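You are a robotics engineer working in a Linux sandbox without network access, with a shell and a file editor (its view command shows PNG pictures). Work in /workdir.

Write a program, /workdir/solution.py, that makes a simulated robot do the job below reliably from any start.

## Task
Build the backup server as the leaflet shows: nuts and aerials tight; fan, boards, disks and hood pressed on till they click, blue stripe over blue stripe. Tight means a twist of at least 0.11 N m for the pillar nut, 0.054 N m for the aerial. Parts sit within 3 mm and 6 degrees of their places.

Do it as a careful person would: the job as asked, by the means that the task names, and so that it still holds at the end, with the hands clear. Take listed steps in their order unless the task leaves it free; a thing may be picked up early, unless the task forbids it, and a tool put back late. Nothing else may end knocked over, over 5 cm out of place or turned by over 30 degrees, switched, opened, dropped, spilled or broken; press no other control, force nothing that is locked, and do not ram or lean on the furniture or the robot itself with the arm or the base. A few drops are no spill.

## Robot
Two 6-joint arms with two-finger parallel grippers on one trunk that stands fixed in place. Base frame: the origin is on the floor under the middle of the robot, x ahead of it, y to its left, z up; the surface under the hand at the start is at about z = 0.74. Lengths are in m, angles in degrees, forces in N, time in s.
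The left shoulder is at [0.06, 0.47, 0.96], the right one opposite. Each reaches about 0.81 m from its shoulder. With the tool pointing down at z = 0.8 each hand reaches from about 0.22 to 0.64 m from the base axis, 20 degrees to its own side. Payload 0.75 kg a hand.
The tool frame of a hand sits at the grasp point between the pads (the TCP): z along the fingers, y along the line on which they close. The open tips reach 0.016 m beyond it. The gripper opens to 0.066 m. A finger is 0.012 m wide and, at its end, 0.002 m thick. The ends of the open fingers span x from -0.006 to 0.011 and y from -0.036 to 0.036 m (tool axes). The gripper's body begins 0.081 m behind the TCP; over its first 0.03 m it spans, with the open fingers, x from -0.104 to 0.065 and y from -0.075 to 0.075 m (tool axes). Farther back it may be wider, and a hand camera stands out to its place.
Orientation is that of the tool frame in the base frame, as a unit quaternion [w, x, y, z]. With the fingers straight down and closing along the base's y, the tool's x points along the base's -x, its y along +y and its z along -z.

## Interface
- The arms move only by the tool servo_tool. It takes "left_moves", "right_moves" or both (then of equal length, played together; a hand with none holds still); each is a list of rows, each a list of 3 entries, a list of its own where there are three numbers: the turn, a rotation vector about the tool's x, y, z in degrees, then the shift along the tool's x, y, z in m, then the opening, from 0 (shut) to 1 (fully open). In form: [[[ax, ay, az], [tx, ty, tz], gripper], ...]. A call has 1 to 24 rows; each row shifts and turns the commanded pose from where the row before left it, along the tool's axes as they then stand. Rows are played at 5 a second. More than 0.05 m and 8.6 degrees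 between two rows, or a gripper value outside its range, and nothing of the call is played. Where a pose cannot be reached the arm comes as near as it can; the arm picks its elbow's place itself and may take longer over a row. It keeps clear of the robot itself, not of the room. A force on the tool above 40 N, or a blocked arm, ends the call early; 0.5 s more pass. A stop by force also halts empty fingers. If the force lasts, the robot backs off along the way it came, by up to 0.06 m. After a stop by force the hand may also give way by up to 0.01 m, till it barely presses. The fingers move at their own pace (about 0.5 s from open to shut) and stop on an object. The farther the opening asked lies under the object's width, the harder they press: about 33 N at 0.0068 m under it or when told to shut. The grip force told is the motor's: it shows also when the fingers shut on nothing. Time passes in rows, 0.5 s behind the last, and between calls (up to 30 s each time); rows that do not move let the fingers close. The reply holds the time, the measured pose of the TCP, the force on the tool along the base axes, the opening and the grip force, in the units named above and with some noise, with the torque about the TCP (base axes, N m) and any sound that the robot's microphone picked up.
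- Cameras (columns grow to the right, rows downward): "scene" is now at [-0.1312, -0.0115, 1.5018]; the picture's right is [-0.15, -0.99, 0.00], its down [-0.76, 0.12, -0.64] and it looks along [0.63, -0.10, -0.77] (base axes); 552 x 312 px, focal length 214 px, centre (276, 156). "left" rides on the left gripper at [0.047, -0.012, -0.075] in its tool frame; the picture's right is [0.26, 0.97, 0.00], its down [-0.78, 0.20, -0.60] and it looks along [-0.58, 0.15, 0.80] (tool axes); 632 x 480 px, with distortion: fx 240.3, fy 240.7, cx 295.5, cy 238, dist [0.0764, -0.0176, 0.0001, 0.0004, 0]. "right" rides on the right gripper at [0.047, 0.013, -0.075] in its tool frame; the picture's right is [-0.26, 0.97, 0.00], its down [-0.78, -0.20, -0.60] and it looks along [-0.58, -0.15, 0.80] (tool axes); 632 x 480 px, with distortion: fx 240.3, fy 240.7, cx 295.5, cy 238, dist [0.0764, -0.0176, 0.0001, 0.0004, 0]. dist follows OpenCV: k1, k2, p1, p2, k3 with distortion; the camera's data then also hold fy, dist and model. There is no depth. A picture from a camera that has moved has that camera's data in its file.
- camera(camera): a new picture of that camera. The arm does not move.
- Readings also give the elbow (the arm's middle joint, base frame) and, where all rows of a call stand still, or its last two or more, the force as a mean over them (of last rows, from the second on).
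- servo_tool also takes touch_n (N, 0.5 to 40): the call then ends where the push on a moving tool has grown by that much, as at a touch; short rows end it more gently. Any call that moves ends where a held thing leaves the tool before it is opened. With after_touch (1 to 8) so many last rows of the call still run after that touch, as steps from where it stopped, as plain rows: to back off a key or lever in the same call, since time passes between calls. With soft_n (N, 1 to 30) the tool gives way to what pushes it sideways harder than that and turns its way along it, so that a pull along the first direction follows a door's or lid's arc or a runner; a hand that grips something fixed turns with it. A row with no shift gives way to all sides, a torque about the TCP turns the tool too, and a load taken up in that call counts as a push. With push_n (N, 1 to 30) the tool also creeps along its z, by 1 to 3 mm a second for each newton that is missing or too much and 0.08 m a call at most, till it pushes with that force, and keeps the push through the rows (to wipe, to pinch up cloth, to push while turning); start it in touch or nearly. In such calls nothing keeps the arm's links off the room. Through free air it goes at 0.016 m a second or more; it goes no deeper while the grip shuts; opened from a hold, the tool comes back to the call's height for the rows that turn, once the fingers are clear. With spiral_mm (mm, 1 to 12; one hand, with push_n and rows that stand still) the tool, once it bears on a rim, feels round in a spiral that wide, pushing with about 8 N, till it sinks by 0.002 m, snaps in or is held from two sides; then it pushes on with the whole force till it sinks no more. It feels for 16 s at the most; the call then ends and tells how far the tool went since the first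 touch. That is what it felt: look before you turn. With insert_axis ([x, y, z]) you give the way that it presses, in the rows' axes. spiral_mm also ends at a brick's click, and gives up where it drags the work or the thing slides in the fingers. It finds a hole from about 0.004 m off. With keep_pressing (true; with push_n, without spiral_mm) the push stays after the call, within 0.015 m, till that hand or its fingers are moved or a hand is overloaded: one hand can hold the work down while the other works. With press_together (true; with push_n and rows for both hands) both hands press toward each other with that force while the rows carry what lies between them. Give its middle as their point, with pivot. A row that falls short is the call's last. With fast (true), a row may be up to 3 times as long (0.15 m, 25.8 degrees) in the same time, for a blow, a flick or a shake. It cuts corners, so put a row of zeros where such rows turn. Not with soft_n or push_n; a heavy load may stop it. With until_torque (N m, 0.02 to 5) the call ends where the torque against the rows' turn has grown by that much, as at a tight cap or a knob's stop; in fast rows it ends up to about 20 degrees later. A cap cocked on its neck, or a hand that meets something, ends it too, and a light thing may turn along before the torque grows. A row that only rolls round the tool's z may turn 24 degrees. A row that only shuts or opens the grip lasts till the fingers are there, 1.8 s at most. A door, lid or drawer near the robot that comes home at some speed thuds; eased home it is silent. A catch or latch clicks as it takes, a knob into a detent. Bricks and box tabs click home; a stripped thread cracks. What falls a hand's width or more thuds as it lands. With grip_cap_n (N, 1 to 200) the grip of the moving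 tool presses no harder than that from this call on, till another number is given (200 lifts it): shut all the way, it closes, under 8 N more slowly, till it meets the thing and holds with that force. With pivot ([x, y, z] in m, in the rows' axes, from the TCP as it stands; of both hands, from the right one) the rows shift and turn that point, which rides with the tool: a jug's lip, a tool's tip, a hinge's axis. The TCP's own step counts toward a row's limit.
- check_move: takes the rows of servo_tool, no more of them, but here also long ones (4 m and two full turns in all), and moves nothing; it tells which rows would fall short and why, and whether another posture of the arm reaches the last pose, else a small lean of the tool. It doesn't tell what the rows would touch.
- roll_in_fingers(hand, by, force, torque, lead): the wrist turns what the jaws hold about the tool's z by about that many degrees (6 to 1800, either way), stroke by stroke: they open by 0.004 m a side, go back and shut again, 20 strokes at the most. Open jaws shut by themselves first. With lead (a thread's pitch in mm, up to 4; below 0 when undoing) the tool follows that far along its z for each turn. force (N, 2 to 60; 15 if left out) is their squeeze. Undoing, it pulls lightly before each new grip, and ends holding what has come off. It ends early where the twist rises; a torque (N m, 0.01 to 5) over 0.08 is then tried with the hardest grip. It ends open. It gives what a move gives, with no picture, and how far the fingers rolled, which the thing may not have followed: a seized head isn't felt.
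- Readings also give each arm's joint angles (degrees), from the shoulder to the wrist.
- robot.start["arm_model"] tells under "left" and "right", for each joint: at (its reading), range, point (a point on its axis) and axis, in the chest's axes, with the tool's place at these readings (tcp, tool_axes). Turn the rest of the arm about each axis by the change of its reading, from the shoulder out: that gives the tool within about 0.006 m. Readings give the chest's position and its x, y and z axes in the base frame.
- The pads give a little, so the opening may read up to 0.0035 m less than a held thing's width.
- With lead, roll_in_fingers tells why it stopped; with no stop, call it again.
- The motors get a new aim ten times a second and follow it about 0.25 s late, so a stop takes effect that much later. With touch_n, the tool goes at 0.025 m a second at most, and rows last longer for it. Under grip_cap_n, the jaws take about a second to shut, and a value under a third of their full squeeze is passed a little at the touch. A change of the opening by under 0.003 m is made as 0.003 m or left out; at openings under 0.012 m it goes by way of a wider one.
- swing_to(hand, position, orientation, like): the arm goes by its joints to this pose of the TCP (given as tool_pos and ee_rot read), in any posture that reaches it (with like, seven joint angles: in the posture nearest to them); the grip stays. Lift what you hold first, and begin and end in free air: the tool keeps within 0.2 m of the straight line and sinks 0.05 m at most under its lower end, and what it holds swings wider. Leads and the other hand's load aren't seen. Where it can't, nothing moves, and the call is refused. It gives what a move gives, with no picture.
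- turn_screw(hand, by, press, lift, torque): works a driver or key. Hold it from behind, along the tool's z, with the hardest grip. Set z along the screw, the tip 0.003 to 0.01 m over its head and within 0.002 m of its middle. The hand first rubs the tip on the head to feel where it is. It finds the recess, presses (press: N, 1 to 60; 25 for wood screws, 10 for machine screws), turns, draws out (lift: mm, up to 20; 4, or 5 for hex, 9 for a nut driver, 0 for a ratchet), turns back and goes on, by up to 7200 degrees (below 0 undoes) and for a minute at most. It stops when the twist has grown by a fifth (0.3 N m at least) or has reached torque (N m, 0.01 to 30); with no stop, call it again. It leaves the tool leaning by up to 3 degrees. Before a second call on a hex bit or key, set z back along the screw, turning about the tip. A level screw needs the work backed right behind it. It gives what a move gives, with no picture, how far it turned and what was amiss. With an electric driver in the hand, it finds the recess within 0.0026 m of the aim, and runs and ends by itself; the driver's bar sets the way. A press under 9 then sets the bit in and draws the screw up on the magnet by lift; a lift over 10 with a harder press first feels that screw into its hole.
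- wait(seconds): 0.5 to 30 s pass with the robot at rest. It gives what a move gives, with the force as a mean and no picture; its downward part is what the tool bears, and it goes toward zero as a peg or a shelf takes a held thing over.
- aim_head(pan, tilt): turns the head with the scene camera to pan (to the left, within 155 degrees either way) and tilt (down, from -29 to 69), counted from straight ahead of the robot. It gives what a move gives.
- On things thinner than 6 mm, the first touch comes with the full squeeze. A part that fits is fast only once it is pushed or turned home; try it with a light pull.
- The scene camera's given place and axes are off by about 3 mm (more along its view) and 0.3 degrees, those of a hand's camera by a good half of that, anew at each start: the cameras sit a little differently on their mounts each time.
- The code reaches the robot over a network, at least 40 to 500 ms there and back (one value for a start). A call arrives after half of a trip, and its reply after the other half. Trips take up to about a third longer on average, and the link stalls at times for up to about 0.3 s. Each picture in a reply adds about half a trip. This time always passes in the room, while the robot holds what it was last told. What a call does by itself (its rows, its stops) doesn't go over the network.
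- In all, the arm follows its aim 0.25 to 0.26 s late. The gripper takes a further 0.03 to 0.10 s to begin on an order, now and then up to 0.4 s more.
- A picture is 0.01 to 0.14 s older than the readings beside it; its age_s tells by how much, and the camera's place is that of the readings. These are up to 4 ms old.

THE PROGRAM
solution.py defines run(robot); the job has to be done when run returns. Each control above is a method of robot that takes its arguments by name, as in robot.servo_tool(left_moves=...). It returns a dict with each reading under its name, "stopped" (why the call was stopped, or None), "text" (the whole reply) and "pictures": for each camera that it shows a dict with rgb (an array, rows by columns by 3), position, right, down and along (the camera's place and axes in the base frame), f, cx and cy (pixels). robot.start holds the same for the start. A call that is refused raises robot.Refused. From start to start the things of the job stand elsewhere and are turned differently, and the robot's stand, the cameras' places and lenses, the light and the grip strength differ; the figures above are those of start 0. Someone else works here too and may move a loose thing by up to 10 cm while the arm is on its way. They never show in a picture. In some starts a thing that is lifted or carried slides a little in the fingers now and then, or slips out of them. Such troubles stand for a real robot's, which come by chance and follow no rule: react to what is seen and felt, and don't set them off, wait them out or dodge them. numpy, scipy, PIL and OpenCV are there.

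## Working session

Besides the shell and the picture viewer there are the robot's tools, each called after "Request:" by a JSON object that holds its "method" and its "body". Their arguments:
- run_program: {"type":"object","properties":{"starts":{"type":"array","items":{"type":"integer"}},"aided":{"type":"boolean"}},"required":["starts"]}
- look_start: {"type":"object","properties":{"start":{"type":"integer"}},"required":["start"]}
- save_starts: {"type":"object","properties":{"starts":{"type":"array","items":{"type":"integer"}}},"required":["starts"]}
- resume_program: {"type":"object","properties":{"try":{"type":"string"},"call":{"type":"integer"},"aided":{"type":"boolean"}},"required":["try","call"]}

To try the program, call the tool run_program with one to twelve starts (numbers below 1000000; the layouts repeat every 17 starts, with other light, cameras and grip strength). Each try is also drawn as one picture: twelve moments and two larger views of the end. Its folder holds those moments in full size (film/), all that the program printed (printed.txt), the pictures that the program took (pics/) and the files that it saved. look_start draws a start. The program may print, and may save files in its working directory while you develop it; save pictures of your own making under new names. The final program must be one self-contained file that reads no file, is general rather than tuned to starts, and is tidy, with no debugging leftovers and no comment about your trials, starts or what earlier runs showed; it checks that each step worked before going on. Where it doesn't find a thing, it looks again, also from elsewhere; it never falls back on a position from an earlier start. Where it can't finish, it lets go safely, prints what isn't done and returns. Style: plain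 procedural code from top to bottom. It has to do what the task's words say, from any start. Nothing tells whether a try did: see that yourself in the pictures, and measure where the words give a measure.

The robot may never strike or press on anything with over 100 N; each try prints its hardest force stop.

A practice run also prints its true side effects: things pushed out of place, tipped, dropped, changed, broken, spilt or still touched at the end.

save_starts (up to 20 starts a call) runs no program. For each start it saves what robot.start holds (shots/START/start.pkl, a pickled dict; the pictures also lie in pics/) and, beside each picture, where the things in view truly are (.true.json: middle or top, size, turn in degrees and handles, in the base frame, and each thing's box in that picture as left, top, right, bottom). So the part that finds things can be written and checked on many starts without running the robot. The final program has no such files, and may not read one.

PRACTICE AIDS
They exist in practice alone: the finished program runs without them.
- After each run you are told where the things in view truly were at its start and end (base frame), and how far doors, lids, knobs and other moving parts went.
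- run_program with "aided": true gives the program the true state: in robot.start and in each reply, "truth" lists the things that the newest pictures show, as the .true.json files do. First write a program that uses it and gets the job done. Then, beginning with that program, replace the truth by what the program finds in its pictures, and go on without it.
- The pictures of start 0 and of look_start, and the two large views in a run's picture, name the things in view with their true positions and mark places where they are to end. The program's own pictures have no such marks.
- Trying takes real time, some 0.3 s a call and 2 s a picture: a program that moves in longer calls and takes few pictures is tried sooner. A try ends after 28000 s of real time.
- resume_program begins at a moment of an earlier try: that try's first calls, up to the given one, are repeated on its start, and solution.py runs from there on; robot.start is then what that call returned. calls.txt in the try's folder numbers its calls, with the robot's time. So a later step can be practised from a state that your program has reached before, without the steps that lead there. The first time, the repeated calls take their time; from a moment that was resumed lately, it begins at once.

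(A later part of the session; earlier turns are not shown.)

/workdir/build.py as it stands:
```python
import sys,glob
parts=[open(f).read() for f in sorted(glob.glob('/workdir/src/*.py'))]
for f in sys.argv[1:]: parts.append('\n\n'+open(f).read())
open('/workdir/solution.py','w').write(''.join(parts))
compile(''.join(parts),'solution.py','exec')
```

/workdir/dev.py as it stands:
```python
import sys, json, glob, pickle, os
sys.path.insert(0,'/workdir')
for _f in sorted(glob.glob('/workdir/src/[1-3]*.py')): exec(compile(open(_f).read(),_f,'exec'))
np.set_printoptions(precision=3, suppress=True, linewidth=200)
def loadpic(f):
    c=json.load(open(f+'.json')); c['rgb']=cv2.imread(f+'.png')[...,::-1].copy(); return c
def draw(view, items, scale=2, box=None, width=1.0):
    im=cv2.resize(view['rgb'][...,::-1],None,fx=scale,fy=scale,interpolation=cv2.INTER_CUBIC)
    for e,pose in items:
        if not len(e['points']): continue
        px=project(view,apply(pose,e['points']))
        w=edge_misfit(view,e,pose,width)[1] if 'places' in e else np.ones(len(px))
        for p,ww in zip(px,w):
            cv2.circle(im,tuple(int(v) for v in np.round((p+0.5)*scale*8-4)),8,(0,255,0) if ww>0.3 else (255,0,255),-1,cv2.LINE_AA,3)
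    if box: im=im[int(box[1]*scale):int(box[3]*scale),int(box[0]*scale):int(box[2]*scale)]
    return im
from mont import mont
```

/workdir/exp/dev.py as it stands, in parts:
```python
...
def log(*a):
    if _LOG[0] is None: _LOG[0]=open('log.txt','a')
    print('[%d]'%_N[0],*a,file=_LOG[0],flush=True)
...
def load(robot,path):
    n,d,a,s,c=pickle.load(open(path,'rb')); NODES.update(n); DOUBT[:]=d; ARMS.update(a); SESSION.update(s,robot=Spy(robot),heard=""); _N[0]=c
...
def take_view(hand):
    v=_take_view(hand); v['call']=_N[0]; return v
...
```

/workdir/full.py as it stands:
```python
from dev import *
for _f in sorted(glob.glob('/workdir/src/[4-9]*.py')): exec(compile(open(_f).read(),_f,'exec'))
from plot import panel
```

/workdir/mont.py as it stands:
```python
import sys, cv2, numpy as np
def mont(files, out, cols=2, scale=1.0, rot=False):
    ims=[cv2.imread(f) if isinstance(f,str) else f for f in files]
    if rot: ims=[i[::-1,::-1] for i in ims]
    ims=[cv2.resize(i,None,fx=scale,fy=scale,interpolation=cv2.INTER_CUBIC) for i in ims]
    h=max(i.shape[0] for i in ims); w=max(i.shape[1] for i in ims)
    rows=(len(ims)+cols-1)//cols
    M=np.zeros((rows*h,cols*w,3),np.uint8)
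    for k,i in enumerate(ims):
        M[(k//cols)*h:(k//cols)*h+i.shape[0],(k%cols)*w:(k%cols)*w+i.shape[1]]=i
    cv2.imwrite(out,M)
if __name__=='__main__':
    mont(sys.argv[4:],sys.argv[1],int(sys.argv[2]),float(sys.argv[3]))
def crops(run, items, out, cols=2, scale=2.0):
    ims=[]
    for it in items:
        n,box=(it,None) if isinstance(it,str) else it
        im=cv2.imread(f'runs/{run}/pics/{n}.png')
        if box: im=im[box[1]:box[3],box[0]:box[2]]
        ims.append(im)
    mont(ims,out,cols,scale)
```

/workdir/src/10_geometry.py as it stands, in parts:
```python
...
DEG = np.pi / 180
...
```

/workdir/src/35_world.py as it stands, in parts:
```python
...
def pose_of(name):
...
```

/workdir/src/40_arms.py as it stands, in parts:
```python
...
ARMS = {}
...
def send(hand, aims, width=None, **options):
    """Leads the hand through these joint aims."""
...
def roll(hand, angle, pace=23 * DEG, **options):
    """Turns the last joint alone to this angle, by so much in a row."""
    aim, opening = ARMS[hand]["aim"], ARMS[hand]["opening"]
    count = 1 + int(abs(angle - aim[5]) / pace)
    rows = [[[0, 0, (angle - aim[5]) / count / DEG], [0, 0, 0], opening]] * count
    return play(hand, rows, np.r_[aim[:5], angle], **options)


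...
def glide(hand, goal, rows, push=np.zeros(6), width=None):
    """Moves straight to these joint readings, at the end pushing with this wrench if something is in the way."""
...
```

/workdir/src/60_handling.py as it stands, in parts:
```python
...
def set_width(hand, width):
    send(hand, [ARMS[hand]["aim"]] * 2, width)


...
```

```bash
cd /workdir; grep -h 'take_again done\|torque grew' runs/037_start11/log.txt | sed -n '13,40p' | sed 's/array//g' | cut -c1-200 | sed 's/T \[[^]]*\]//; s/est-true.*//' | tail -9; grep -ho 'sq [0-9]*' runs/021_start3/log.txt runs/021_start7/log.txt | sort | uniq -c
cat > exp/e_nut3.py <<'E'
def nutt(k='nut'):
    return [t['yaw'] for t in _TRUTH['now'] if k in t['name'] and t['tilt']<20][:1]
def curve(h,k,steps=16,step=3):
    a=ARMS[h]; out=[]
    for i in range(steps):
        roll(h,a['aim'][5]+step*DEG); t=-a['torque']@pose_of(h)[:3,2]; l=(a['aim']-a['joints'])[5]/DEG
        if i%2: take_view(h)
        out.append('%.0f:%.2f/%.1f%s'%(a['joints'][5]/DEG,t,l,nutt(k) if i%2 else ''))
    log(' '.join(out))
def run(robot):
    load(robot,'/workdir/runs/030_start11/ck_stroke8.pkl'); n='nut 1'; h='left'; a=ARMS[h]
    set_width(h,0.024); roll(h,0); glide(h,a['joints'],1); send(h,[a['aim']]*2,0.0,grip_cap_n=200)
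    for k in range(3):
        roll(h,a['aim'][5]-40*DEG,5*DEG); take_view(h); log('back',nutt()); curve(h,'nut',20)
E
python3 build.py exp/dev.py exp/e_nut3.py
```

```text
[482]    take_again done 6s ('F [-0.6  1.   2.9]  w 14.8 sq 16', ([ 0.9, -0.1, 39.6]), ([ 0. , -0. ,  1.5]), 'true [0.356, 0.01, 0.783] yaw 91.0 tilt 0 
[483]    <servo_tool> stopped in row 4 (left hand): the torque grew by the amount asked; the commanded pose is now the measured one []
[490]    take_again done 6s ('F [-5.   6.9  1.3]  w 14.4 sq 33', ([ 1. , -0.3, 40.3]), ([ 0. , -0. ,  1.5]), 'true [0.355, 0.01, 0.783] yaw 90.0 tilt 0 
[497]    take_again done 6s ('F [0.4 1.2 4.1]  w 14.8 sq 15', ([ 1.1, -0.4, 40.6]), ([ 0. , -0. ,  1.5]), 'true [0.355, 0.01, 0.783] yaw 81.0 tilt 0 
[503]    take_again done 5s ('F [ 3.2 -7.6 -0.5]  w 14.8 sq 16', ([ 1.1, -0.5, 40.6]), ([-0. , -0. ,  1.5]), 'true [0.355, 0.01, 0.783] yaw 80.0 tilt 0 
[510]    take_again done 7s ('F [-0.4 -1.1 -0.5]  w 14.8 sq 16', ([ 1.2, -0.5, 40.1]), ([ 0. , -0. ,  1.5]), 'true [0.351, 0.013, 0.783] yaw 77.0 tilt 0 
[511]    <servo_tool> stopped in row 6 (left hand): the torque grew by the amount asked; the commanded pose is now the measured one []
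[519]    take_again done 7s ('F [ 0.1 -2.8  0.1]  w 14.4 sq 33', ([ 1.5, -0.4, 40.3]), ([ 0. , -0. ,  1.5]), 'true [0.348, 0.014, 0.783] yaw 76.0 tilt 0 
[528]    take_again done 8s ('F [-1.2  0.6  0.7]  w 15.2 sq 16', ([ 1.8, -0.7, 40.4]), ([ 0. , -0. ,  1.5]), 'true [0.343, 0.016, 0.783] yaw 70.0 tilt 0 
      8 sq 0
      1 sq 26
      1 sq 32
     23 sq 33
      2 sq 34
```

Request:
{"method": "resume_program", "body": {"try": "030_start11", "call": 334, "aided": true}}

```text
start 11: the program ran to its end; ended at 788 s after 100 calls; force stops 0; side effects: server nut0 is still touched; picture: runs/038_start11/film.png
truly, at the start (base frame, m): server case middle [0.526, 0.024, 0.757], turned -92.0 degrees; processor middle [0.3, -0.076, 0.764], turned -87.0 degrees; heat sink middle [0.3, 0.107, 0.753], turned -88.0 degrees; pillar nut middle [0.272, 0.22, 0.747], turned 148.0 degrees; pillar nut middle [0.237, 0.202, 0.747], turned -156.0 degrees; cooling fan middle [0.311, -0.007, 0.746], turned -86.0 degrees; memory module middle [0.401, 0.262, 0.769], turned -79.0 degrees; memory module middle [0.41, 0.219, 0.769], turned -79.0 degrees; wireless card middle [0.344, 0.228, 0.77], turned -79.0 degrees; hard disk middle [0.516, 0.285, 0.789], turned -79.0 degrees; hard disk middle [0.525, 0.241, 0.789], turned -79.0 degrees; server hood middle [0.48, -0.185, 0.792], turned -1.0 degrees; aerial middle [0.308, -0.213, 0.796], turned -87.0 degrees; aerial middle [0.31, -0.258, 0.796], turned -87.0 degrees; slotted holder middle [0.454, 0.25, 0.754], turned -79.0 degrees; peg holder middle [0.305, -0.163, 0.751], turned -87.0 degrees
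truly, at the end (base frame, m): server case middle [0.331, 0.046, 0.757], turned 173.0 degrees; heat sink middle [0.364, 0.042, 0.775], turned -7.0 degrees; pillar nut middle [0.369, 0.086, 0.783], turned 78.0 degrees; cooling fan middle [0.425, 0.356, 0.746], turned -165.0 degrees; hard disk middle [0.516, 0.285, 0.789], turned -79.0 degrees; server hood middle [0.48, -0.185, 0.792], turned -1.0 degrees; aerial middle [0.308, -0.213, 0.796], turned -87.0 degrees; aerial middle [0.31, -0.258, 0.796], turned -87.0 degrees; slotted holder middle [0.454, 0.25, 0.754], turned -79.0 degrees; peg holder middle [0.305, -0.163, 0.751], turned -87.0 degrees; webcam middle [0.375, 0.425, 0.749], turned -6.0 degrees; leaflet middle [0.723, 0.006, 0.873], turned -89.0 degrees; usb hub middle [0.505, 0.43, 0.748], turned 5.0 degrees; brown pizza box inner wall middle [0.435, 0.524, 0.741], turned to -0.0 degrees (shut 90.0, open 0.0)
truly, parts that move: brown pizza box inner wall turns from 90 (shut) to 0 (open) degrees: -0 at the start, -0 to -0 on the way, -0 at the end
```

```bash
cd /workdir; cat runs/038_start11/log.txt
```

```text
[340] back [133.0]
[370] -38:0.10/1.0 -34:0.09/0.9[128.0] -32:0.10/1.0 -28:0.08/0.8[122.0] -25:0.12/0.8 -22:0.14/1.1[116.0] -19:0.10/0.8 -16:0.14/1.0[110.0] -14:0.15/0.9 -10:0.18/0.9[104.0] -8:0.13/1.1 -4:0.18/0.9[98.0] -1:0.14/0.8 2:0.17/1.1[93.0] 4:0.20/1.2 8:0.16/1.1[89.0] 10:0.23/1.0 14:0.19/1.1[85.0] 16:0.23/1.1 19:0.25/1.2[82.0]
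[372] back [120.0]
[402] -18:0.12/0.9 -14:0.12/1.0[115.0] -12:0.11/1.0 -8:0.10/0.7[109.0] -6:0.14/1.1 -2:0.15/1.0[103.0] 0:0.12/1.0 4:0.16/1.1[97.0] 6:0.16/1.0 10:0.18/0.9[91.0] 12:0.18/1.3 16:0.22/1.1[86.0] 18:0.24/1.1 21:0.27/1.2[82.0] 24:0.27/1.1 27:0.26/1.2[79.0] 30:0.22/1.1 34:0.21/1.0[78.0] 36:0.21/1.0 40:0.21/1.2[78.0]
[404] back [115.0]
[434] 3:0.11/0.8 6:0.14/0.9[110.0] 9:0.13/0.8 12:0.17/0.9[104.0] 14:0.16/1.1 18:0.18/1.0[98.0] 20:0.19/1.0 24:0.17/0.9[93.0] 26:0.22/1.2 30:0.21/1.1[87.0] 32:0.25/1.1 36:0.22/1.1[84.0] 38:0.26/1.3 42:0.25/1.1[82.0] 44:0.24/1.0 48:0.22/1.0[80.0] 51:0.21/0.8 54:0.18/1.1[79.0] 56:0.19/1.1 60:0.24/1.0[79.0]
```

```bash
cd /workdir; for s in 11 3 7; do echo == $s; awk '/pick (left|right) case/{f=1} f' runs/021_start$s/log.txt | cut -c1-150 | head -24; done; cat exp/e_slide.py; cat t_plan.py; cat allplan.sh
```

```text
== 11
[79] pick left case [528  21 740 -92   0] lean 32 w 10
[85]    see case True share 0.55 n 1175 surprise 4.1 [-0.4  1.9  4.3  0.  -0.   0.1]
[91]    see case True share 0.55 n 1003 surprise 0.7 [ 0.2  0.   0.2 -0.  -0.   0. ]
[96]    pick done 32s ('F [ 7.  -8.  -0.7] T [0.05 0.07 0.07] w 9.2 sq 33', array([ 0.5,  0. ,  0.1,  0. ,  0.1, -0. ]))
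[97]   glide F [ 6.7 -8.8 -4.6] T [ 0.05 -0.01  0.23] w 9.2 sq 34 short [-6.1 -4.6 -0.7 -0.3  1.   0.1] inhand [ 0.5  0.   0.1  0.   0.1 -0. ]
[98]    see case True share 0.47 n 716 surprise 0.5 [ 0.2 -0.3  0.3 -1.  -0.5  0.5]
[99]   glide F [ 6.4 -7.2 -4.6] T [-0.06  0.15  0.15] w 9.2 sq 33 short [-4.7 -2.6 -1.4 -0.1  0.7 -0.4] inhand [-0.1  0.  -0.2  0.2  1.2 -0.7]
[100]    see case True share 0.42 n 727 surprise 0.3 [ 0.1 -0.1 -0.2 -0.5 -0.4 -0. ]
[101]   glide F [ 6.  -7.4 -2.6] T [0.08 0.16 0.16] w 9.2 sq 33 short [-3.6 -1.3 -1.4  0.4  0.2 -0.7] inhand [-0.2  0.1 -0.1  0.5  1.7 -0.9]
[102]    see case True share 0.44 n 728 surprise 0.2 [-0.1 -0.2 -0.2 -0.4  0.1  0.2]
[103]   glide F [-4.   2.9 -0.3] T [-0.17  0.06  0.45] w 9.6 sq 33 short [-5.9 -1.5 -1.7  0.8 -0.5 -2.3] inhand [-0.2  0.2  0.1  0.3  2.1 -1. ]
[104]    see case True share 0.43 n 723 surprise 0.6 [-0.2 -0.5 -0.  -0.6  0.8  0.8]
[105]   glide F [-5.   4.5  0.3] T [-0.01 -0.09  0.44] w 9.2 sq 33 short [-4.4 -1.3 -2.1  1.1 -0.6 -2.3] inhand [-0.1 -0.1  0.3 -0.8  2.7 -1.2]
[106]    see case True share 0.43 n 720 surprise 0.6 [-0.2 -0.2 -0.2 -1.1  0.6 -0.3]
[107]   glide F [ 8.3 -3.4 -0.5] T [ 0.25 -0.15  0.18] w 9.2 sq 33 short [-3.3 -0.1 -1.9  0.8 -0.4 -1.5] inhand [-0.2 -0.2  0.6 -1.2  3.8 -0.7]
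[108]    see case True share 0.43 n 716 surprise 0.5 [-0.  -0.1 -0.2 -1.   0.2 -0.6]
[109]   glide F [ 7.8 -3.5 -3. ] T [ 0.   -0.14  0.09] w 9.2 sq 33 short [-6.4 -1.3 -1.7  1.  -0.2 -2. ] inhand [-0.4 -0.3  0.8 -1.   4.7 -0. ]
[110]    see case True share 0.44 n 713 surprise 0.4 [-0.  -0.2 -0.2 -0.9  0.1 -0.2]
[111]   glide F [ 6.7 -2.6 -1.9] T [ 0.    0.   -0.01] w 9.2 sq 33 short [-7.  -2.5 -1.6  0.4 -0.3 -1.9] inhand [-0.5 -0.3  1.1 -1.   5.7  0.2]
[112]    see case True share 0.45 n 712 surprise 0.2 [-0.1 -0.1 -0.2 -0.4  0.3  0.1]
[113]   glide F [ 6.4 -4.7 -3.1] T [ 0.09  0.09 -0.03] w 9.2 sq 33 short [-8.6 -1.8 -1.6  0.4 -0.1 -2.2] inhand [-0.4 -0.3  1.3 -1.3  6.1  0.2]
[114]    see case True share 0.46 n 706 surprise 0.2 [-0.  -0.1 -0.2 -0.4  0.   0. ]
[115]   glide F [ 6.6 -4.3 -2.4] T [ 0.09 -0.06 -0.01] w 9.2 sq 33 short [-6.6 -1.3 -1.9  0.4  0.  -2. ] inhand [-0.4 -0.3  1.6 -1.3  6.5  0.2]
[116]    see case True share 0.47 n 705 surprise 0.2 [-0.  -0.  -0.3 -0.3 -0.1 -0. ]
== 3
[72] pick left case [547  48 740 -91   0] lean 8 w 10
[78]    see case True share 0.77 n 975 surprise 2.3 [-0.4 -0.6  2.4 -0.  -0.   0. ]
[84]    see case True share 0.70 n 798 surprise 0.8 [ 0.1 -0.2 -0.1  0.1  0.1  0.1]
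[90]    pick done 32s ('F [ 8.5 -6.1 -0.4] T [0.2  0.12 0.1 ] w 9.5 sq 33', array([-0.8,  0. ,  1.7,  0. , -0.1, -0. ]))
[91]   glide F [ 7.3 -7.7 -5.1] T [ 0.07  0.07 -0.42] w 9.5 sq 33 short [ 4.6  7.1 -0.6 -0.2  0.3  1.9] inhand [-0.8  0.   1.7  0.  -0.1 -0. ]
[92]    see case True share 0.64 n 647 surprise 0.8 [-0.1 -0.7  0.2 -0.2  0.4 -1.1]
[93]   glide F [ 5.8 -8.9 -4.2] T [-0.03 -0.04 -0.5 ] w 9.5 sq 33 short [ 4.8  8.  -1.7 -0.3  0.5  2. ] inhand [-1.7 -0.1  1.3 -0.1  0.2  1.1]
[94]    see case True share 0.67 n 657 surprise 0.2 [-0.1 -0.3 -0.5 -0.5  0.3 -0.1]
[95]   glide F [-5.7  6.9 -0.4] T [-0.08 -0.05 -0.58] w 11.0 sq 33 short [ 1.9  4.4 -1.5 -0.1  0.4  1.7] inhand [-1.8 -0.2  1.5 -0.3  0.7  1.3]
[96]    see case True share 0.66 n 659 surprise 2.8 [-0.5 -9.7 -0.4 -0.5  0.3 -7. ]
[97]   glide F [-7.7  8.1  1.3] T [-0.12 -0.06 -0.59] w 13.0 sq 33 short [ 5.7  8.6 -1.5  0.1  0.4  2.4] inhand [-1.9 -0.6  1.6  0.4  1.1  8.2]
[98]    see case True share 0.63 n 678 surprise 2.8 [-0.5 -9.6 -0.7 -0.1  0.4 -6.9]
[99]   glide F [-8.5  6.2 -0.2] T [-0.06 -0.14 -0.6 ] w 13.6 sq 33 short [ 7.2  9.8 -1.4  0.2  0.2  2.4] inhand [-1.7 -0.9  1.7  1.   1.1 15. ]
[100]    see case True share 0.65 n 670 surprise 1.2 [-0.1 -4.3 -0.3  0.2  0.2 -3. ]
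[101]   glide F [  6.8 -10.9  -5.6] T [ 0.01  0.03 -0.49] w 12.5 sq 33 short [ 6.7 10.5 -6.5  0.6  0.4  2. ] inhand [-1.4 -1.   1.7  1.3  0.9 18. ]
[102]    see case True share 0.66 n 712 surprise 2.0 [-0.9  6.2 -2.9  0.6  2.   4.5]
[103]   glide F [ 6.4 -7.8 -5.7] T [ 0.11  0.03 -0.34] w 11.7 sq 33 short [0.  0.8 3.6 0.  0.2 0.3] inhand [-1.  -0.9  2.5 -0.5  0.2 13.7]
[103] let_go left .
[104]    let_go done 2s F [ 1.2 -0.8 -2.6] T [-0.01  0.    0.03] w 16.5 sq 0
[106]    see case True share 0.72 n 1073 surprise 5.5 [-0.3  5.1  1.   0.1 -0.4  3.7]
[106] pick left case [523  59 740  10   0] lean -24 w 10
[112]    see case True share 0.64 n 1048 surprise 1.8 [-1.1 -0.5  1.4  0.2  0.1  0.1]
[118]    see case True share 0.64 n 807 surprise 0.6 [-0.2  0.  -0.  -0.  -0.   0.1]
[120]    pick done 33s ('F [-1.8  2.6  3.8] T [ 0.29  0.04 -0.03] w 9.5 sq 33', array([ 0. , -0. , -0.5,  0. , -0. ,  0. ]))
== 7
[45] pick right case [567   5 740 -84   0] lean 40 w 10
[52]    see case True share 0.66 n 1112 surprise 1.9 [-2.   0.1  1.8 -0.2  0.1 -0. ]
[58]    see case True share 0.69 n 876 surprise 0.7 [-0.1 -0.2  0.1  0.1 -0.   0.1]
[64]    pick done 33s ('F [ 2.1  2.9 -0.9] T [-0.09 -0.17 -0.1 ] w 9.2 sq 33', array([ 1.3,  0. ,  0.5,  0. , -0.1,  0. ]))
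[65]   glide F [ 9.1  9.  -6.5] T [-0.01  0.06 -0.25] w 9.2 sq 33 short [-5.5  3.5 -0.6  0.4  0.8  0.1] inhand [ 1.3  0.   0.5  0.  -0.1  0. ]
[66]    see case True share 0.59 n 693 surprise 0.6 [-0.1 -0.3 -0.2 -0.5  0.7 -1. ]
[67]   glide F [ 7.6  8.  -6.1] T [ 0.05  0.14 -0.2 ] w 9.2 sq 33 short [-5.6  4.3 -0.  -0.1  0.3  0.6] inhand [ 1.8 -0.1  0.6  0.1  0.4  1.2]
[68]    see case True share 0.59 n 699 surprise 0.2 [ 0.  -0.1 -0.3 -0.4  0.1 -0. ]
[69]    <servo_tool> stopped in row 11 (right hand): the held thing left the tool; the commanded pose is now the measured one ['stopped in row 11 (rig
[69]   glide F [-0.7 -1.   1.5] T [ 0.03 -0.1   0.06] w 0.0 sq 26 short [-5.4  1.4 -4.6 -0.3  0.1  2.1] inhand [ 1.9 -0.1  0.8  0.1  0.7  1.2]
[70]    see case False share 0.13 n 672 surprise 2.8 [ 0.6 -0.3 -1.6 -5.1 -3.2 -3.1]
[70]    see case False share 0.10 n 683 surprise 2.4 [ 5.5  0.9 -0.5 -3.7 -1.8  1.8]
[70] TROUBLE Astray('case')
[70] CHECKPOINT case call 70
[70] true [0.541, -0.004, 0.757] yaw -50.0 tilt 0 est-true [-0.  9.  4.] -31.30280690822616
_glide=glide
def glide(hand,goal,*a,**k):
    r=_glide(hand,goal,*a,**k)
    if held_by(hand)=='case': log('  glide',state(hand),'short',np.round(jacobian(hand,goal)@(goal-ARMS[hand]['joints'])/np.repeat([MM,DEG],3),1),'inhand',tw(NODES['case']['pose']@ARMS[hand]['grip']['pose']))
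    return r
def run(robot):
    wake_arms(Spy(robot)); first_survey(); save('survey')
    try: bring_case(list(SEATS))
    except Trouble as e: say('TROUBLE',repr(e))
    save('case'); say(truth('case'), heading(pose_of('case'))/DEG)
from full import *
import time
ORDER=list(SEATS)
def loadw(s):
    n,d,S=pickle.load(open(f'/tmp/world{s}.pkl','rb')); NODES.clear(); NODES.update(n); DOUBT[:]=d; SESSION.update(S)
def picture(extra=(),label=''):
    sc=1.6; im=np.dstack([np.where(SESSION['bare']>0,255,200)]*3).astype(np.uint8)[::-1,::-1]; im=cv2.resize(im,None,fx=sc,fy=sc)
    px=lambda p:(int((CELLS[0,-1,1]-p[1])/CELL*sc),int((CELLS[-1,0,0]-p[0])/CELL*sc))
    for sy,c in((0.47,(255,0,0)),(-0.47,(0,0,255))): cv2.circle(im,px((0.06,sy)),int(0.585/CELL*sc),c,1,cv2.LINE_AA)
    def box(n,T,col):
        sh=shape_of(n); c=apply(T,sh['low']+(sh['high']-sh['low'])*np.array(list(np.ndindex(2,2,2))))
        cv2.polylines(im,[cv2.convexHull(np.array([px(p) for p in c]))],True,col,1,cv2.LINE_AA)
        if n in('case','hood'): cv2.line(im,px(apply(T,[-.03,-.0735,0])),px(apply(T,[.03,-.0735,0])),(255,0,0),3)
    for n in THINGS:
        if n in NODES: box(n,pose_of(n),(0,0,0))
    for n,T,col in extra: box(n,T,col)
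    cv2.putText(im,label,(5,20),0,0.6,(0,0,0),2); return im
def simulate(s,verbose=True):
    loadw(s); t0=time.time(); ex=[]; out=[]; base=pickle.dumps(NODES); hops=0
    def slide(names):
        nonlocal hops
        path=plan_case_path(names); out.append('CASE->%.2f,%.2f,%d'%(*path[-1][:2,3],heading(path[-1])/DEG))
        for n in sorted([n for n in THINGS if n in NODES and movable(n)],key=lambda n:'nut' in n):
            beside=room_beside(path,n)
            if footprint_room(n,pose_of(n),beside)<0.004:
                here=NODES['case']['pose']; NODES['case']['pose']=path[-1]; 
                if SEATS[n][0]!='case':
                    sk=NODES['heat sink']; NODES['heat sink']=dict(parent='case',pose=SEATS['heat sink'][1])
                f=fitting_costs(n); NODES['case']['pose']=here
                if SEATS[n][0]!='case': NODES['heat sink']=sk
                st,h,g,T=next_hop(n,f,np.minimum(beside,room_map([n]))); NODES[n].update(pose=T,parent=None); ex.append((n,T,(0,150,255))); out.append('clear %s:%s%d'%(n,h[0],g['lean'])); hops+=1
        NODES['case']['pose']=path[-1]; ex.append(('case',path[-1],(0,160,0)))
    try:
        slide(ORDER)
        for i,n in enumerate(ORDER):
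            try: next_hop(n,fitting_costs(n))
            except Trouble: out.append('RESLIDE'); slide([n]*3+ORDER[i+1:])
            txt=n[:4]+':'
            for k in range(6):
                st,h,g,T=next_hop(n,fitting_costs(n)); txt+='%s%d,'%(h[0],g['lean']); hops+=1
                if T is None: NODES[n].update(parent=SEATS[n][0],pose=SEATS[n][1]); break
                NODES[n].update(pose=T,parent=None); ex.append((n,T,(255,0,255)))
            out.append(txt)
    except Trouble as e: out.append('!!!! '+str(e))
    print(s,' '.join(out),'hops',hops,'t',round(time.time()-t0),flush=True)
    NODES.update(pickle.loads(base)); return picture(ex,str(s))
if __name__=='__main__':
    for s in map(int,sys.argv[1:]): cv2.imwrite(f'/tmp/plan{s}.png',simulate(s))
export OMP_NUM_THREADS=1 OPENBLAS_NUM_THREADS=1
(python3 t_plan.py 23 0 1 2 3 4 5 7 8 > /tmp/a.txt 2>&1 &  python3 t_plan.py 9 10 11 12 13 14 15 16 > /tmp/b.txt 2>&1; wait; cat /tmp/a.txt /tmp/b.txt | sed 's/wire:l0, memo:l0, memo:l0, disk:l0, disk:l0,/cards/; s/heat sink/sink/g'); python3 -c "
from mont import mont
mont([f'/tmp/plan{s}.png' for s in (0,1,2,3,4,5,23,7,8,9,10,11,12,13,14,15,16)],'v/a.png',4,0.9)"
```

```bash
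cd /workdir; ls; wc -l src/*.py exp/*.py; cat build.py full.py ed.py
```

```text
allplan.sh
an1.py
an2.py
an3.py
an4.py
ba0.py
base_explore.py
build.py
c3.py
c4.py
c5.py
c6.py
c_case.py
c_case2.py
c_models.py
c_nut.py
c_nut2.py
c_nut3.py
c_parts.py
c_pts.py
c_pts2.py
cal2.py
calib.py
casefits.pkl
dev.py
ed.py
exp
fing0.py
fing1.py
fitsag.py
full.py
kerr.py
kin.py
lay.py
m.py
models_p.py
mont.py
pics
plot.py
runs
shots
solution.py
src
start0
sv.py
t1.py
t2.py
t_plan.py
t_search.py
truth_tab.py
v
    80 src/10_geometry.py
    49 src/15_kinematics.py
   120 src/20_shapes.py
   116 src/25_parts.py
   230 src/30_vision.py
   140 src/35_world.py
   142 src/40_arms.py
   119 src/42_room.py
    63 src/45_looking.py
   266 src/47_search.py
   188 src/50_grips.py
    87 src/55_case.py
   127 src/60_handling.py
    31 src/65_ways.py
   138 src/70_fitting.py
    70 exp/dev.py
    12 exp/e_body.py
    16 exp/e_case.py
     9 exp/e_close.py
     7 exp/e_deck.py
    18 exp/e_fine.py
     4 exp/e_fit.py
     7 exp/e_nut.py
    17 exp/e_nut2.py
    14 exp/e_nut3.py
    10 exp/e_slide.py
    10 exp/fitlog.py
     8 exp/rollx.py
    27 exp/t_ctl.py
    18 exp/t_ctl2.py
    22 exp/t_ctl3.py
    15 exp/t_drag.py
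    22 exp/t_survey.py
  2202 total
import sys,glob
parts=[open(f).read() for f in sorted(glob.glob('/workdir/src/*.py'))]
for f in sys.argv[1:]: parts.append('\n\n'+open(f).read())
open('/workdir/solution.py','w').write(''.join(parts))
compile(''.join(parts),'solution.py','exec')
from dev import *
for _f in sorted(glob.glob('/workdir/src/[4-9]*.py')): exec(compile(open(_f).read(),_f,'exec'))
from plot import panel
def edit(p,*pairs):
    import glob
    p=glob.glob('/workdir/src/'+p+'*')[0] if not p.startswith('/') else p
    s=open(p).read()
    for o,n in pairs:
        assert o in s,o
        s=s.replace(o,n)
    open(p,'w').write(s)
def cut(p,a,b,new):
    import glob
    p=glob.glob('/workdir/src/'+p+'*')[0] if not p.startswith('/') else p
    s=open(p).read(); i=s.index(a); j=s.index(b,i) if b else len(s)
    open(p,'w').write(s[:i]+new+s[j:])
```

```bash
cd /workdir; cat src/10_geometry.py src/15_kinematics.py src/20_shapes.py
```

```text
import numpy as np
import cv2
from scipy.spatial import ConvexHull
from scipy.spatial.transform import Rotation

MM = 0.001
DEG = np.pi / 180
TABLE_Z = 0.74
HANDS = ("left", "right")
X, Y, Z = np.eye(3)


# ---------------------------------------------------------------- frames

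def turn(axis, angle):
    """The rotation about a unit axis; an array of angles gives an array of rotations."""
    cross = np.array([[0, -axis[2], axis[1]], [axis[2], 0, -axis[0]], [-axis[1], axis[0], 0]])
    angle = np.asarray(angle)[..., None, None]
    return np.eye(3) + np.sin(angle) * cross + (1 - np.cos(angle)) * (cross @ cross)


def frame(R=np.eye(3), p=(0, 0, 0)):
    T = np.tile(np.eye(4), np.broadcast_shapes(np.shape(R)[:-2], np.shape(p)[:-1]) + (1, 1))
    T[..., :3, :3] = R
    T[..., :3, 3] = p
    return T


def shift(x=0.0, y=0.0, z=0.0):
    return frame(p=(x, y, z))


def spin(axis, angle):
    return frame(turn(axis, angle))


def flat(x, y, yaw, z=TABLE_Z):
    return frame(turn(Z, yaw), (x, y, z))


def above(pose, height):
    return shift(z=height) @ pose


def inverse(T):
    return frame(T[:3, :3].T, -T[:3, :3].T @ T[:3, 3])


def apply(T, points):
    return np.asarray(points) @ T[:3, :3].T + T[:3, 3]


def from_twist(v):
    return frame(Rotation.from_rotvec(v[..., 3:]).as_matrix(), v[..., :3])


def to_twist(T):
    return np.r_[T[:3, 3], Rotation.from_matrix(T[:3, :3]).as_rotvec()]


def adjoint(T):
    """Takes a twist in the frame T to the same twist in T's parent frame."""
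    R = T[:3, :3]
    return np.block([[R, np.cross(T[:3, 3], R.T).T], [np.zeros((3, 3)), R]])


def heading(T):
    return np.arctan2(T[1, 0], T[0, 0])


def wrap(angle):
    return (angle + np.pi) % (2 * np.pi) - np.pi


def norm(v):
    return np.linalg.norm(v, axis=-1)


def unit(v):
    return v / np.maximum(norm(v), 1e-12)[..., None]


# ---------------------------------------------------------------- the arm's build

SHOULDERS = {"left": np.array([0.06, 0.47, 0.96]), "right": np.array([0.06, -0.47, 0.96])}
JOINT_SIGNS = {"left": np.array([-1, 1, 1, -1, 1, -1]), "right": np.ones(6)}
JOINT_AXES = (Z, Y, Y, Z, Y, Z)
LINKS = ((0, 0, 0), (0, 0, 0), (0.0595, 0, 0.3), (0, 0, 0.3), (0, 0, 0), (0, 0, 0))
UPPER_ARM, ELBOW_OFFSET, FOREARM, HAND_LENGTH = np.hypot(0.0595, 0.3), np.arctan2(0.0595, 0.3), 0.3, 0.1998
JOINT_LOW = np.array([-150, -70, 33, -125, 12, -168]) * DEG
JOINT_HIGH = np.array([150, 68, 160, 125, 120, 168]) * DEG
STIFFNESS = np.array([43, 265, 227, 10, 45, 10.4])
DOWN = np.diag([-1.0, 1, -1])


def joint_frames(hand, joints):
    frames = [frame(p=SHOULDERS[hand])]
    for axis, link, angle in zip(JOINT_AXES, LINKS, joints):
        frames.append(frames[-1] @ frame(turn(axis, angle), link))
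    return frames[1:]


def tool_pose(hand, joints):
    return joint_frames(hand, joints)[-1] @ shift(z=HAND_LENGTH)


def jacobian(hand, joints):
    """Shift and turn of the TCP (base axes) for a turn of each joint."""
    frames = joint_frames(hand, joints)
    tcp = apply(frames[-1], HAND_LENGTH * Z)
    axes = np.array([T[:3, :3] @ axis for T, axis in zip(frames, JOINT_AXES)])
    return np.r_[np.cross(axes, tcp - [T[:3, 3] for T in frames]).T, axes.T]


def joints_for(hand, pose):
    """Joint angles for one pose of the tool or for an array of poses."""
    wrist = pose[..., :3, 3] - HAND_LENGTH * pose[..., :3, 2] - SHOULDERS[hand]
    bend = np.arccos(np.clip((norm(wrist) ** 2 - UPPER_ARM ** 2 - FOREARM ** 2) / (2 * UPPER_ARM * FOREARM), -1, 1))
    upper = (np.arctan2(norm(wrist[..., :2]), wrist[..., 2])
             - np.arctan2(FOREARM * np.sin(bend), UPPER_ARM + FOREARM * np.cos(bend)))
    waist = np.arctan2(wrist[..., 1], wrist[..., 0])
    rest = np.swapaxes(turn(Z, waist) @ turn(Y, upper + bend), -1, -2) @ pose[..., :3, :3]
    return np.stack([waist, upper - ELBOW_OFFSET, bend + ELBOW_OFFSET, np.arctan2(rest[..., 1, 2], rest[..., 0, 2]),
                     np.arccos(np.clip(rest[..., 2, 2], -1, 1)), np.arctan2(rest[..., 2, 1], -rest[..., 2, 0])], -1)


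def joint_room(joints):
    """How far the joint nearest to a limit is from it; below zero, the posture is out of reach."""
    return np.minimum(joints - JOINT_LOW, JOINT_HIGH - joints).min(-1)


# ---------------------------------------------------------------- solids

# Colour of a face that looks up, colour of one that looks sideways, and how far its brightness may stray.
LOOKS = {
    "table": ((175, 177, 170), (175, 177, 170), 25),
    "black": ((52, 52, 52), (20, 20, 20), 8),
    "board": ((38, 92, 58), (25, 70, 38), 8),
    "dark": ((22, 22, 22), (15, 15, 15), 5),
    "gold": ((195, 160, 70), (195, 160, 70), 10),
    "white": ((195, 193, 175), (75, 78, 62), 10),
    "blue": ((45, 72, 125), (18, 38, 68), 5),
    "red": ((150, 42, 42), (105, 25, 25), 10),
    "wood": ((180, 142, 98), (110, 80, 48), 10),
    "hood": ((122, 130, 143), (58, 58, 60), 10),
    "grey": ((78, 78, 78), (26, 26, 26), 8),
    "brass": ((165, 130, 35), (135, 105, 20), 30),
    "steel": ((190, 190, 190), (115, 115, 112), 60),
    "lid": ((205, 205, 205), (40, 80, 52), 30),
    "azure": ((70, 100, 170), (30, 45, 90), 8),
    "fins": ((60, 60, 60), (105, 105, 102), 50),
    "chip": ((45, 42, 40), (45, 38, 30), 10),
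    "green": ((62, 135, 90), (25, 70, 38), 12),
    "finger": ((22, 22, 22), (22, 22, 22), 10),
}


def block(x, y, half_x, half_y, z0, z1, look, seen=1.0):
    """A box, in mm. `seen` is the share of its edges to look for; with 0 it only hides what lies behind it."""
    return [dict(middle=np.array([x, y, (z0 + z1) / 2]) * MM, half=np.array([half_x, half_y, (z1 - z0) / 2]) * MM,
                 look=look, seen=seen, taper=None)]


def rod(x, y, radius, z0, z1, look, seen=1.0, taper=1.0):
    return [dict(block(x, y, radius, radius, z0, z1, look, seen)[0], taper=taper)]


def fence(x, y, half_x, half_y, wall, z0, z1, look):
    """Four walls round a rectangle with these outer measures."""
    return [solid for s in (-1, 1) for solid in
            block(x + s * (half_x - wall / 2), y, wall / 2, half_y, z0, z1, look)
            + block(x, y + s * (half_y - wall / 2), half_x - wall, wall / 2, z0, z1, look)]


def circle(count):
    angles = np.arange(count) * 2 * np.pi / count
    return np.c_[np.cos(angles), np.sin(angles), np.zeros(count)]


def solid_corners(solid):
    if "corners" in solid:
        return solid["corners"]
    if solid["taper"] is None:
        corners = np.array([[x, y, z] for x in (-1, 1) for y in (-1, 1) for z in (-1, 1)])
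    else:
        corners = np.r_[circle(14) - Z, circle(14) * solid["taper"] + Z]
    return solid["middle"] + corners * solid["half"]


def solid_edges(solid):
    """Points along the edges of a solid, and the step from each to the next."""
    if not solid["seen"]:
        return np.zeros((0, 3)), np.zeros((0, 3))
    half, points, steps = solid["half"], [], []
    if solid["taper"] is None:
        for a, b, c in ((0, 1, 2), (1, 2, 0), (2, 0, 1)):
            count = int(2 * half[a] / (1.5 * MM))
            along = np.outer((np.arange(count) + 0.5) * 2 / max(count, 1) - 1, np.eye(3)[a])
            for side in (np.eye(3)[b] * i + np.eye(3)[c] * j for i in (-1, 1) for j in (-1, 1)):
                points.append(along + side)
                steps.append(np.tile(np.eye(3)[a] * 2 / max(count, 1), (count, 1)))
    else:
        ring = circle(max(12, int(2 * np.pi * half[0] / (1.5 * MM))))
        for size, end in ((1.0, -Z), (solid["taper"], Z)):
            points.append(ring * size + end)
            steps.append(np.cross(Z, ring) * size * 2 * np.pi / len(ring))
    return solid["middle"] + np.vstack(points) * half, np.vstack(steps) * half


def rod_outline(solid, eye):
    """Points along the two outlines of a rod, as seen from `eye`."""
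    middle, half = solid["middle"], solid["half"]
    count = int(2 * half[2] / (1.5 * MM))
    apart = (eye - middle) / half
    slope, mean = (solid["taper"] - 1) / 2, (solid["taper"] + 1) / 2
    cosine = (mean + slope * apart[2]) / max(norm(apart[:2]), 1e-9)
    if count == 0 or abs(cosine) > 0.9:
        return np.zeros((0, 3)), np.zeros((0, 3))
    height = np.tile((np.arange(count) + 0.5) * 2 / count - 1, 2)[:, None]
    angle = np.arctan2(apart[1], apart[0]) + np.repeat([-1, 1], count) * np.arccos(cosine)
    out = np.c_[np.cos(angle), np.sin(angle), np.zeros(2 * count)]
    return middle + (out * (mean + slope * height) + Z * height) * half, (out * slope + Z) * half * 2 / count


def make_shape(solids):
    planes = [np.unique(ConvexHull(solid_corners(s)).equations.round(7), axis=0) for s in solids]
    edges = [solid_edges(s) for s in solids]
    corners = np.vstack([solid_corners(s) for s in solids])
    return dict(solids=solids, planes=np.vstack(planes), first=np.cumsum([0] + [len(p) for p in planes])[:-1],
                points=np.vstack([e[0] for e in edges]), steps=np.vstack([e[1] for e in edges]),
                owner=np.concatenate([np.full(len(e[0]), i) for i, e in enumerate(edges)]),
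                looks=np.array([np.hstack(LOOKS[s["look"]]) for s in solids], float),
                seen=np.array([s["seen"] for s in solids], float), low=corners.min(0), high=corners.max(0))


def hull(corners, look):
    """A convex solid round these corners (mm) that only hides things."""
    return [dict(corners=np.array(corners, float) * MM, look=look, seen=0, taper=None)]


def finger_shape(side):
    """A finger in the tool's axes, with its pad in the plane y = 0."""
    wedge = [(9, -0.3, 17.3), (-2.4, -0.3, 17.3), (9, 1.5, 17.3), (25.5, 1, -42), (21, 30, -45),
             (-24, 5, -45), (-22, 30, -45), (-15, -0.3, -56)]
    base = [(x, y, z) for y in (3.5, 26) for x, z in ((23, -40.5), (28.5, -45), (29.5, -51), (23, -72), (-25, -72), (-25, -45))]
    return make_shape([s for part in (wedge, base) for s in hull(np.array(part) * (1, side, 1), "finger")])


FINGERS = {side: finger_shape(side) for side in (-1, 1)}
```

```bash
cd /workdir; cat src/25_parts.py
```

```text
# ---------------------------------------------------------------- the parts, in mm, from the middle of their underside

SIDES = (-1, 1)


def case_solids():
    solids = block(0, 0, 98.5, 73.5, 2.3, 8.7, "black") + fence(0, 0, 94.6, 69.6, 2.2, 8.7, 21.3, "black")
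    solids += block(0, 0, 92.4, 67.4, 8, 12.3, "board", 0) + block(0, -73.5, 30, 0.2, 5, 8.5, "blue")
    solids += block(-33, 0, 22.15, 22.15, 12.3, 16.9, "black") + block(-33, 0, 15.15, 15.15, 16.8, 17, "gold")
    for i in SIDES:
        for j in SIDES:
            solids += block(-33 + i * 20.9, j * 16.2, 1.25, 6, 17, 19.9, "black", 0)
            solids += block(-33 + i * 16.2, j * 20.9, 6, 1.25, 17, 19.9, "black", 0)
        solids += rod(-33, i * 44, 4.3, 12.3, 21.6, "brass", 0) + rod(-33, i * 44, 1.6, 21.6, 32.6, "steel")
    solids += fence(-68.1, -55, 17.85, 4.85, 2.55, 12.3, 19.5, "blue")
    for memory, disk in ((-79, 45), (13, 77)):
        solids += fence(memory, 0, 4.8, 37.7, 2.5, 12.3, 19.5, "white") + fence(disk, 0, 7.85, 53.2, 2.5, 12.3, 29.5, "black")
    return solids


def hood_solids():
    solids = block(0, 0, 98.5, 73.5, 0, 86, "hood") + block(0, 0, 39.15, 7.1, 86, 103.4, "grey")
    for i in SIDES:
        solids += rod(i * 75, 52, 5, 86, 88.9, "brass", 0.4) + rod(i * 75, 52, 2.7, 88.9, 94.9, "brass")
    for x in np.linspace(-81.8, -16.75, 16):
        solids += block(x, -38.5, 1.05, 20.85, 86, 86.05, "grey", 0.25)
    return solids


def sink_solids():
    solids = block(0, 0, 23.2, 23.8, 0, 22, "fins")
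    for x in np.linspace(-22.3, 22.3, 13):
        solids += block(x, 0, 0.9, 23.8, 22, 22.3, "steel", 0.15)
    for j in SIDES:
        solids += block(0, j * 24.7, 23, 0.8, 22.3, 25.9, "steel") + block(0, j * 37.6, 7.65, 14, 0, 4, "steel")
        solids += rod(0, j * 44, 2.85, 4, 4.05, "grey")
    return solids


def card_holder_solids():
    solids = block(0, 0, 45, 132.5, 0, 14, "wood") + fence(0, -112.6, 20, 6.6, 4, 14, 20.6, "wood")
    for i in SIDES:
        solids += fence(i * 22.2, -49.2, 6.6, 40.15, 4, 14, 20.6, "wood") + fence(i * 22.2, 68.3, 9.5, 55.1, 4, 14, 27.3, "wood")
    return solids


def peg_holder_solids():
    return (block(0, 0, 115, 25, 0, 14, "wood") + block(-87, 0, 12, 12, 14, 22, "wood", 0)
            + [s for x in (-39.5, 5.5, 50.5, 95.5) for s in rod(x, 0, 1.7, 14, 22, "wood", 0)])


def memory_solids():
    return block(0, 0, 0.85, 35, 0, 30, "green") + [s for y in (-25.7, -8.57, 8.57, 25.7)
                                                    for s in block(0, y, 2.1, 6.45, 7.2, 26.9, "chip")]


SHAPES = {kind: make_shape(solids) for kind, solids in {
    "case": case_solids(),
    "hood": hood_solids(),
    "heat sink": sink_solids(),
    "card holder": card_holder_solids(),
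    "peg holder": peg_holder_solids(),
    "memory": memory_solids(),
    "processor": block(0, 0, 19, 19, 0.4, 1, "board") + block(0, 0, 16, 16, 1, 4.7, "lid"),
    "fan": block(0, 0, 23, 23, 0, 12, "grey") + rod(0, 0, 20.9, 12, 12.05, "red", 0.5),
    "nut": rod(0, 0, 4.5, 0.2, 22.5, "brass") + rod(0, 0, 7.4, 22.5, 33.6, "brass"),
    "wireless card": block(0, 0, 15, 0.8, 0, 32, "azure") + block(0, 0, 11.2, 1.8, 7, 28.5, "steel"),
    "disk": block(0, 0, 5, 50, 0, 70, "steel") + block(0, 0, 5.05, 40.5, 52.7, 64.1, "red", 0.5),
    "aerial": rod(0, 0, 6.8, 0, 20.5, "black") + rod(0, 0, 6.25, 20.5, 84.3, "black", taper=0.63),
}.items()}


def at(x, y, z):
    return shift(x * MM, y * MM, z * MM)


# Where the holders keep their parts, and where the leaflet puts each part: (on what, where).
STORES = {
    "processor": ("peg holder", at(-87.3, 0, 21.2)),
    "aerial 1": ("peg holder", at(50.5, 0, 14)),
    "aerial 2": ("peg holder", at(95.5, 0, 14)),
    "wireless card": ("card holder", at(0, -112.5, 13.6)),
    "memory 1": ("card holder", at(-22.2, -49.1, 13.6)),
    "memory 2": ("card holder", at(22.2, -49.1, 13.6)),
    "disk 1": ("card holder", at(-22.2, 68.5, 13.4)),
    "disk 2": ("card holder", at(22.2, 68.5, 13.4)),
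}
SEATS = {
    "processor": ("case", at(-33, 0, 17)),
    "heat sink": ("case", at(-33, 0, 22)),
    "nut 1": ("case", at(-33, -44, 26)),
    "nut 2": ("case", at(-33, 44, 26)),
    "fan": ("heat sink", at(0, 0, 22.3)),
    "wireless card": ("case", at(-68.05, -55, 12.4)),
    "memory 1": ("case", at(-79, 0, 12.4)),
    "memory 2": ("case", at(13, 0, 12.4)),
    "disk 1": ("case", at(45, 0, 12.4)),
    "disk 2": ("case", at(77, 0, 12.4)),
    "hood": ("case", at(0, 0, 8.7)),
    "aerial 1": ("hood", at(-75, 52, 88.9)),
    "aerial 2": ("hood", at(75, 52, 88.9)),
}
RODS = ("nut", "aerial")
EDGE_ON = ("wireless card", "memory", "disk", "case")
HOLDERS = ("card holder", "peg holder")
THINGS = ("case",) + HOLDERS + tuple(SEATS)


def kind_of(name):
    return name.rstrip(" 12")


def shape_of(name):
    return SHAPES[kind_of(name)]
```

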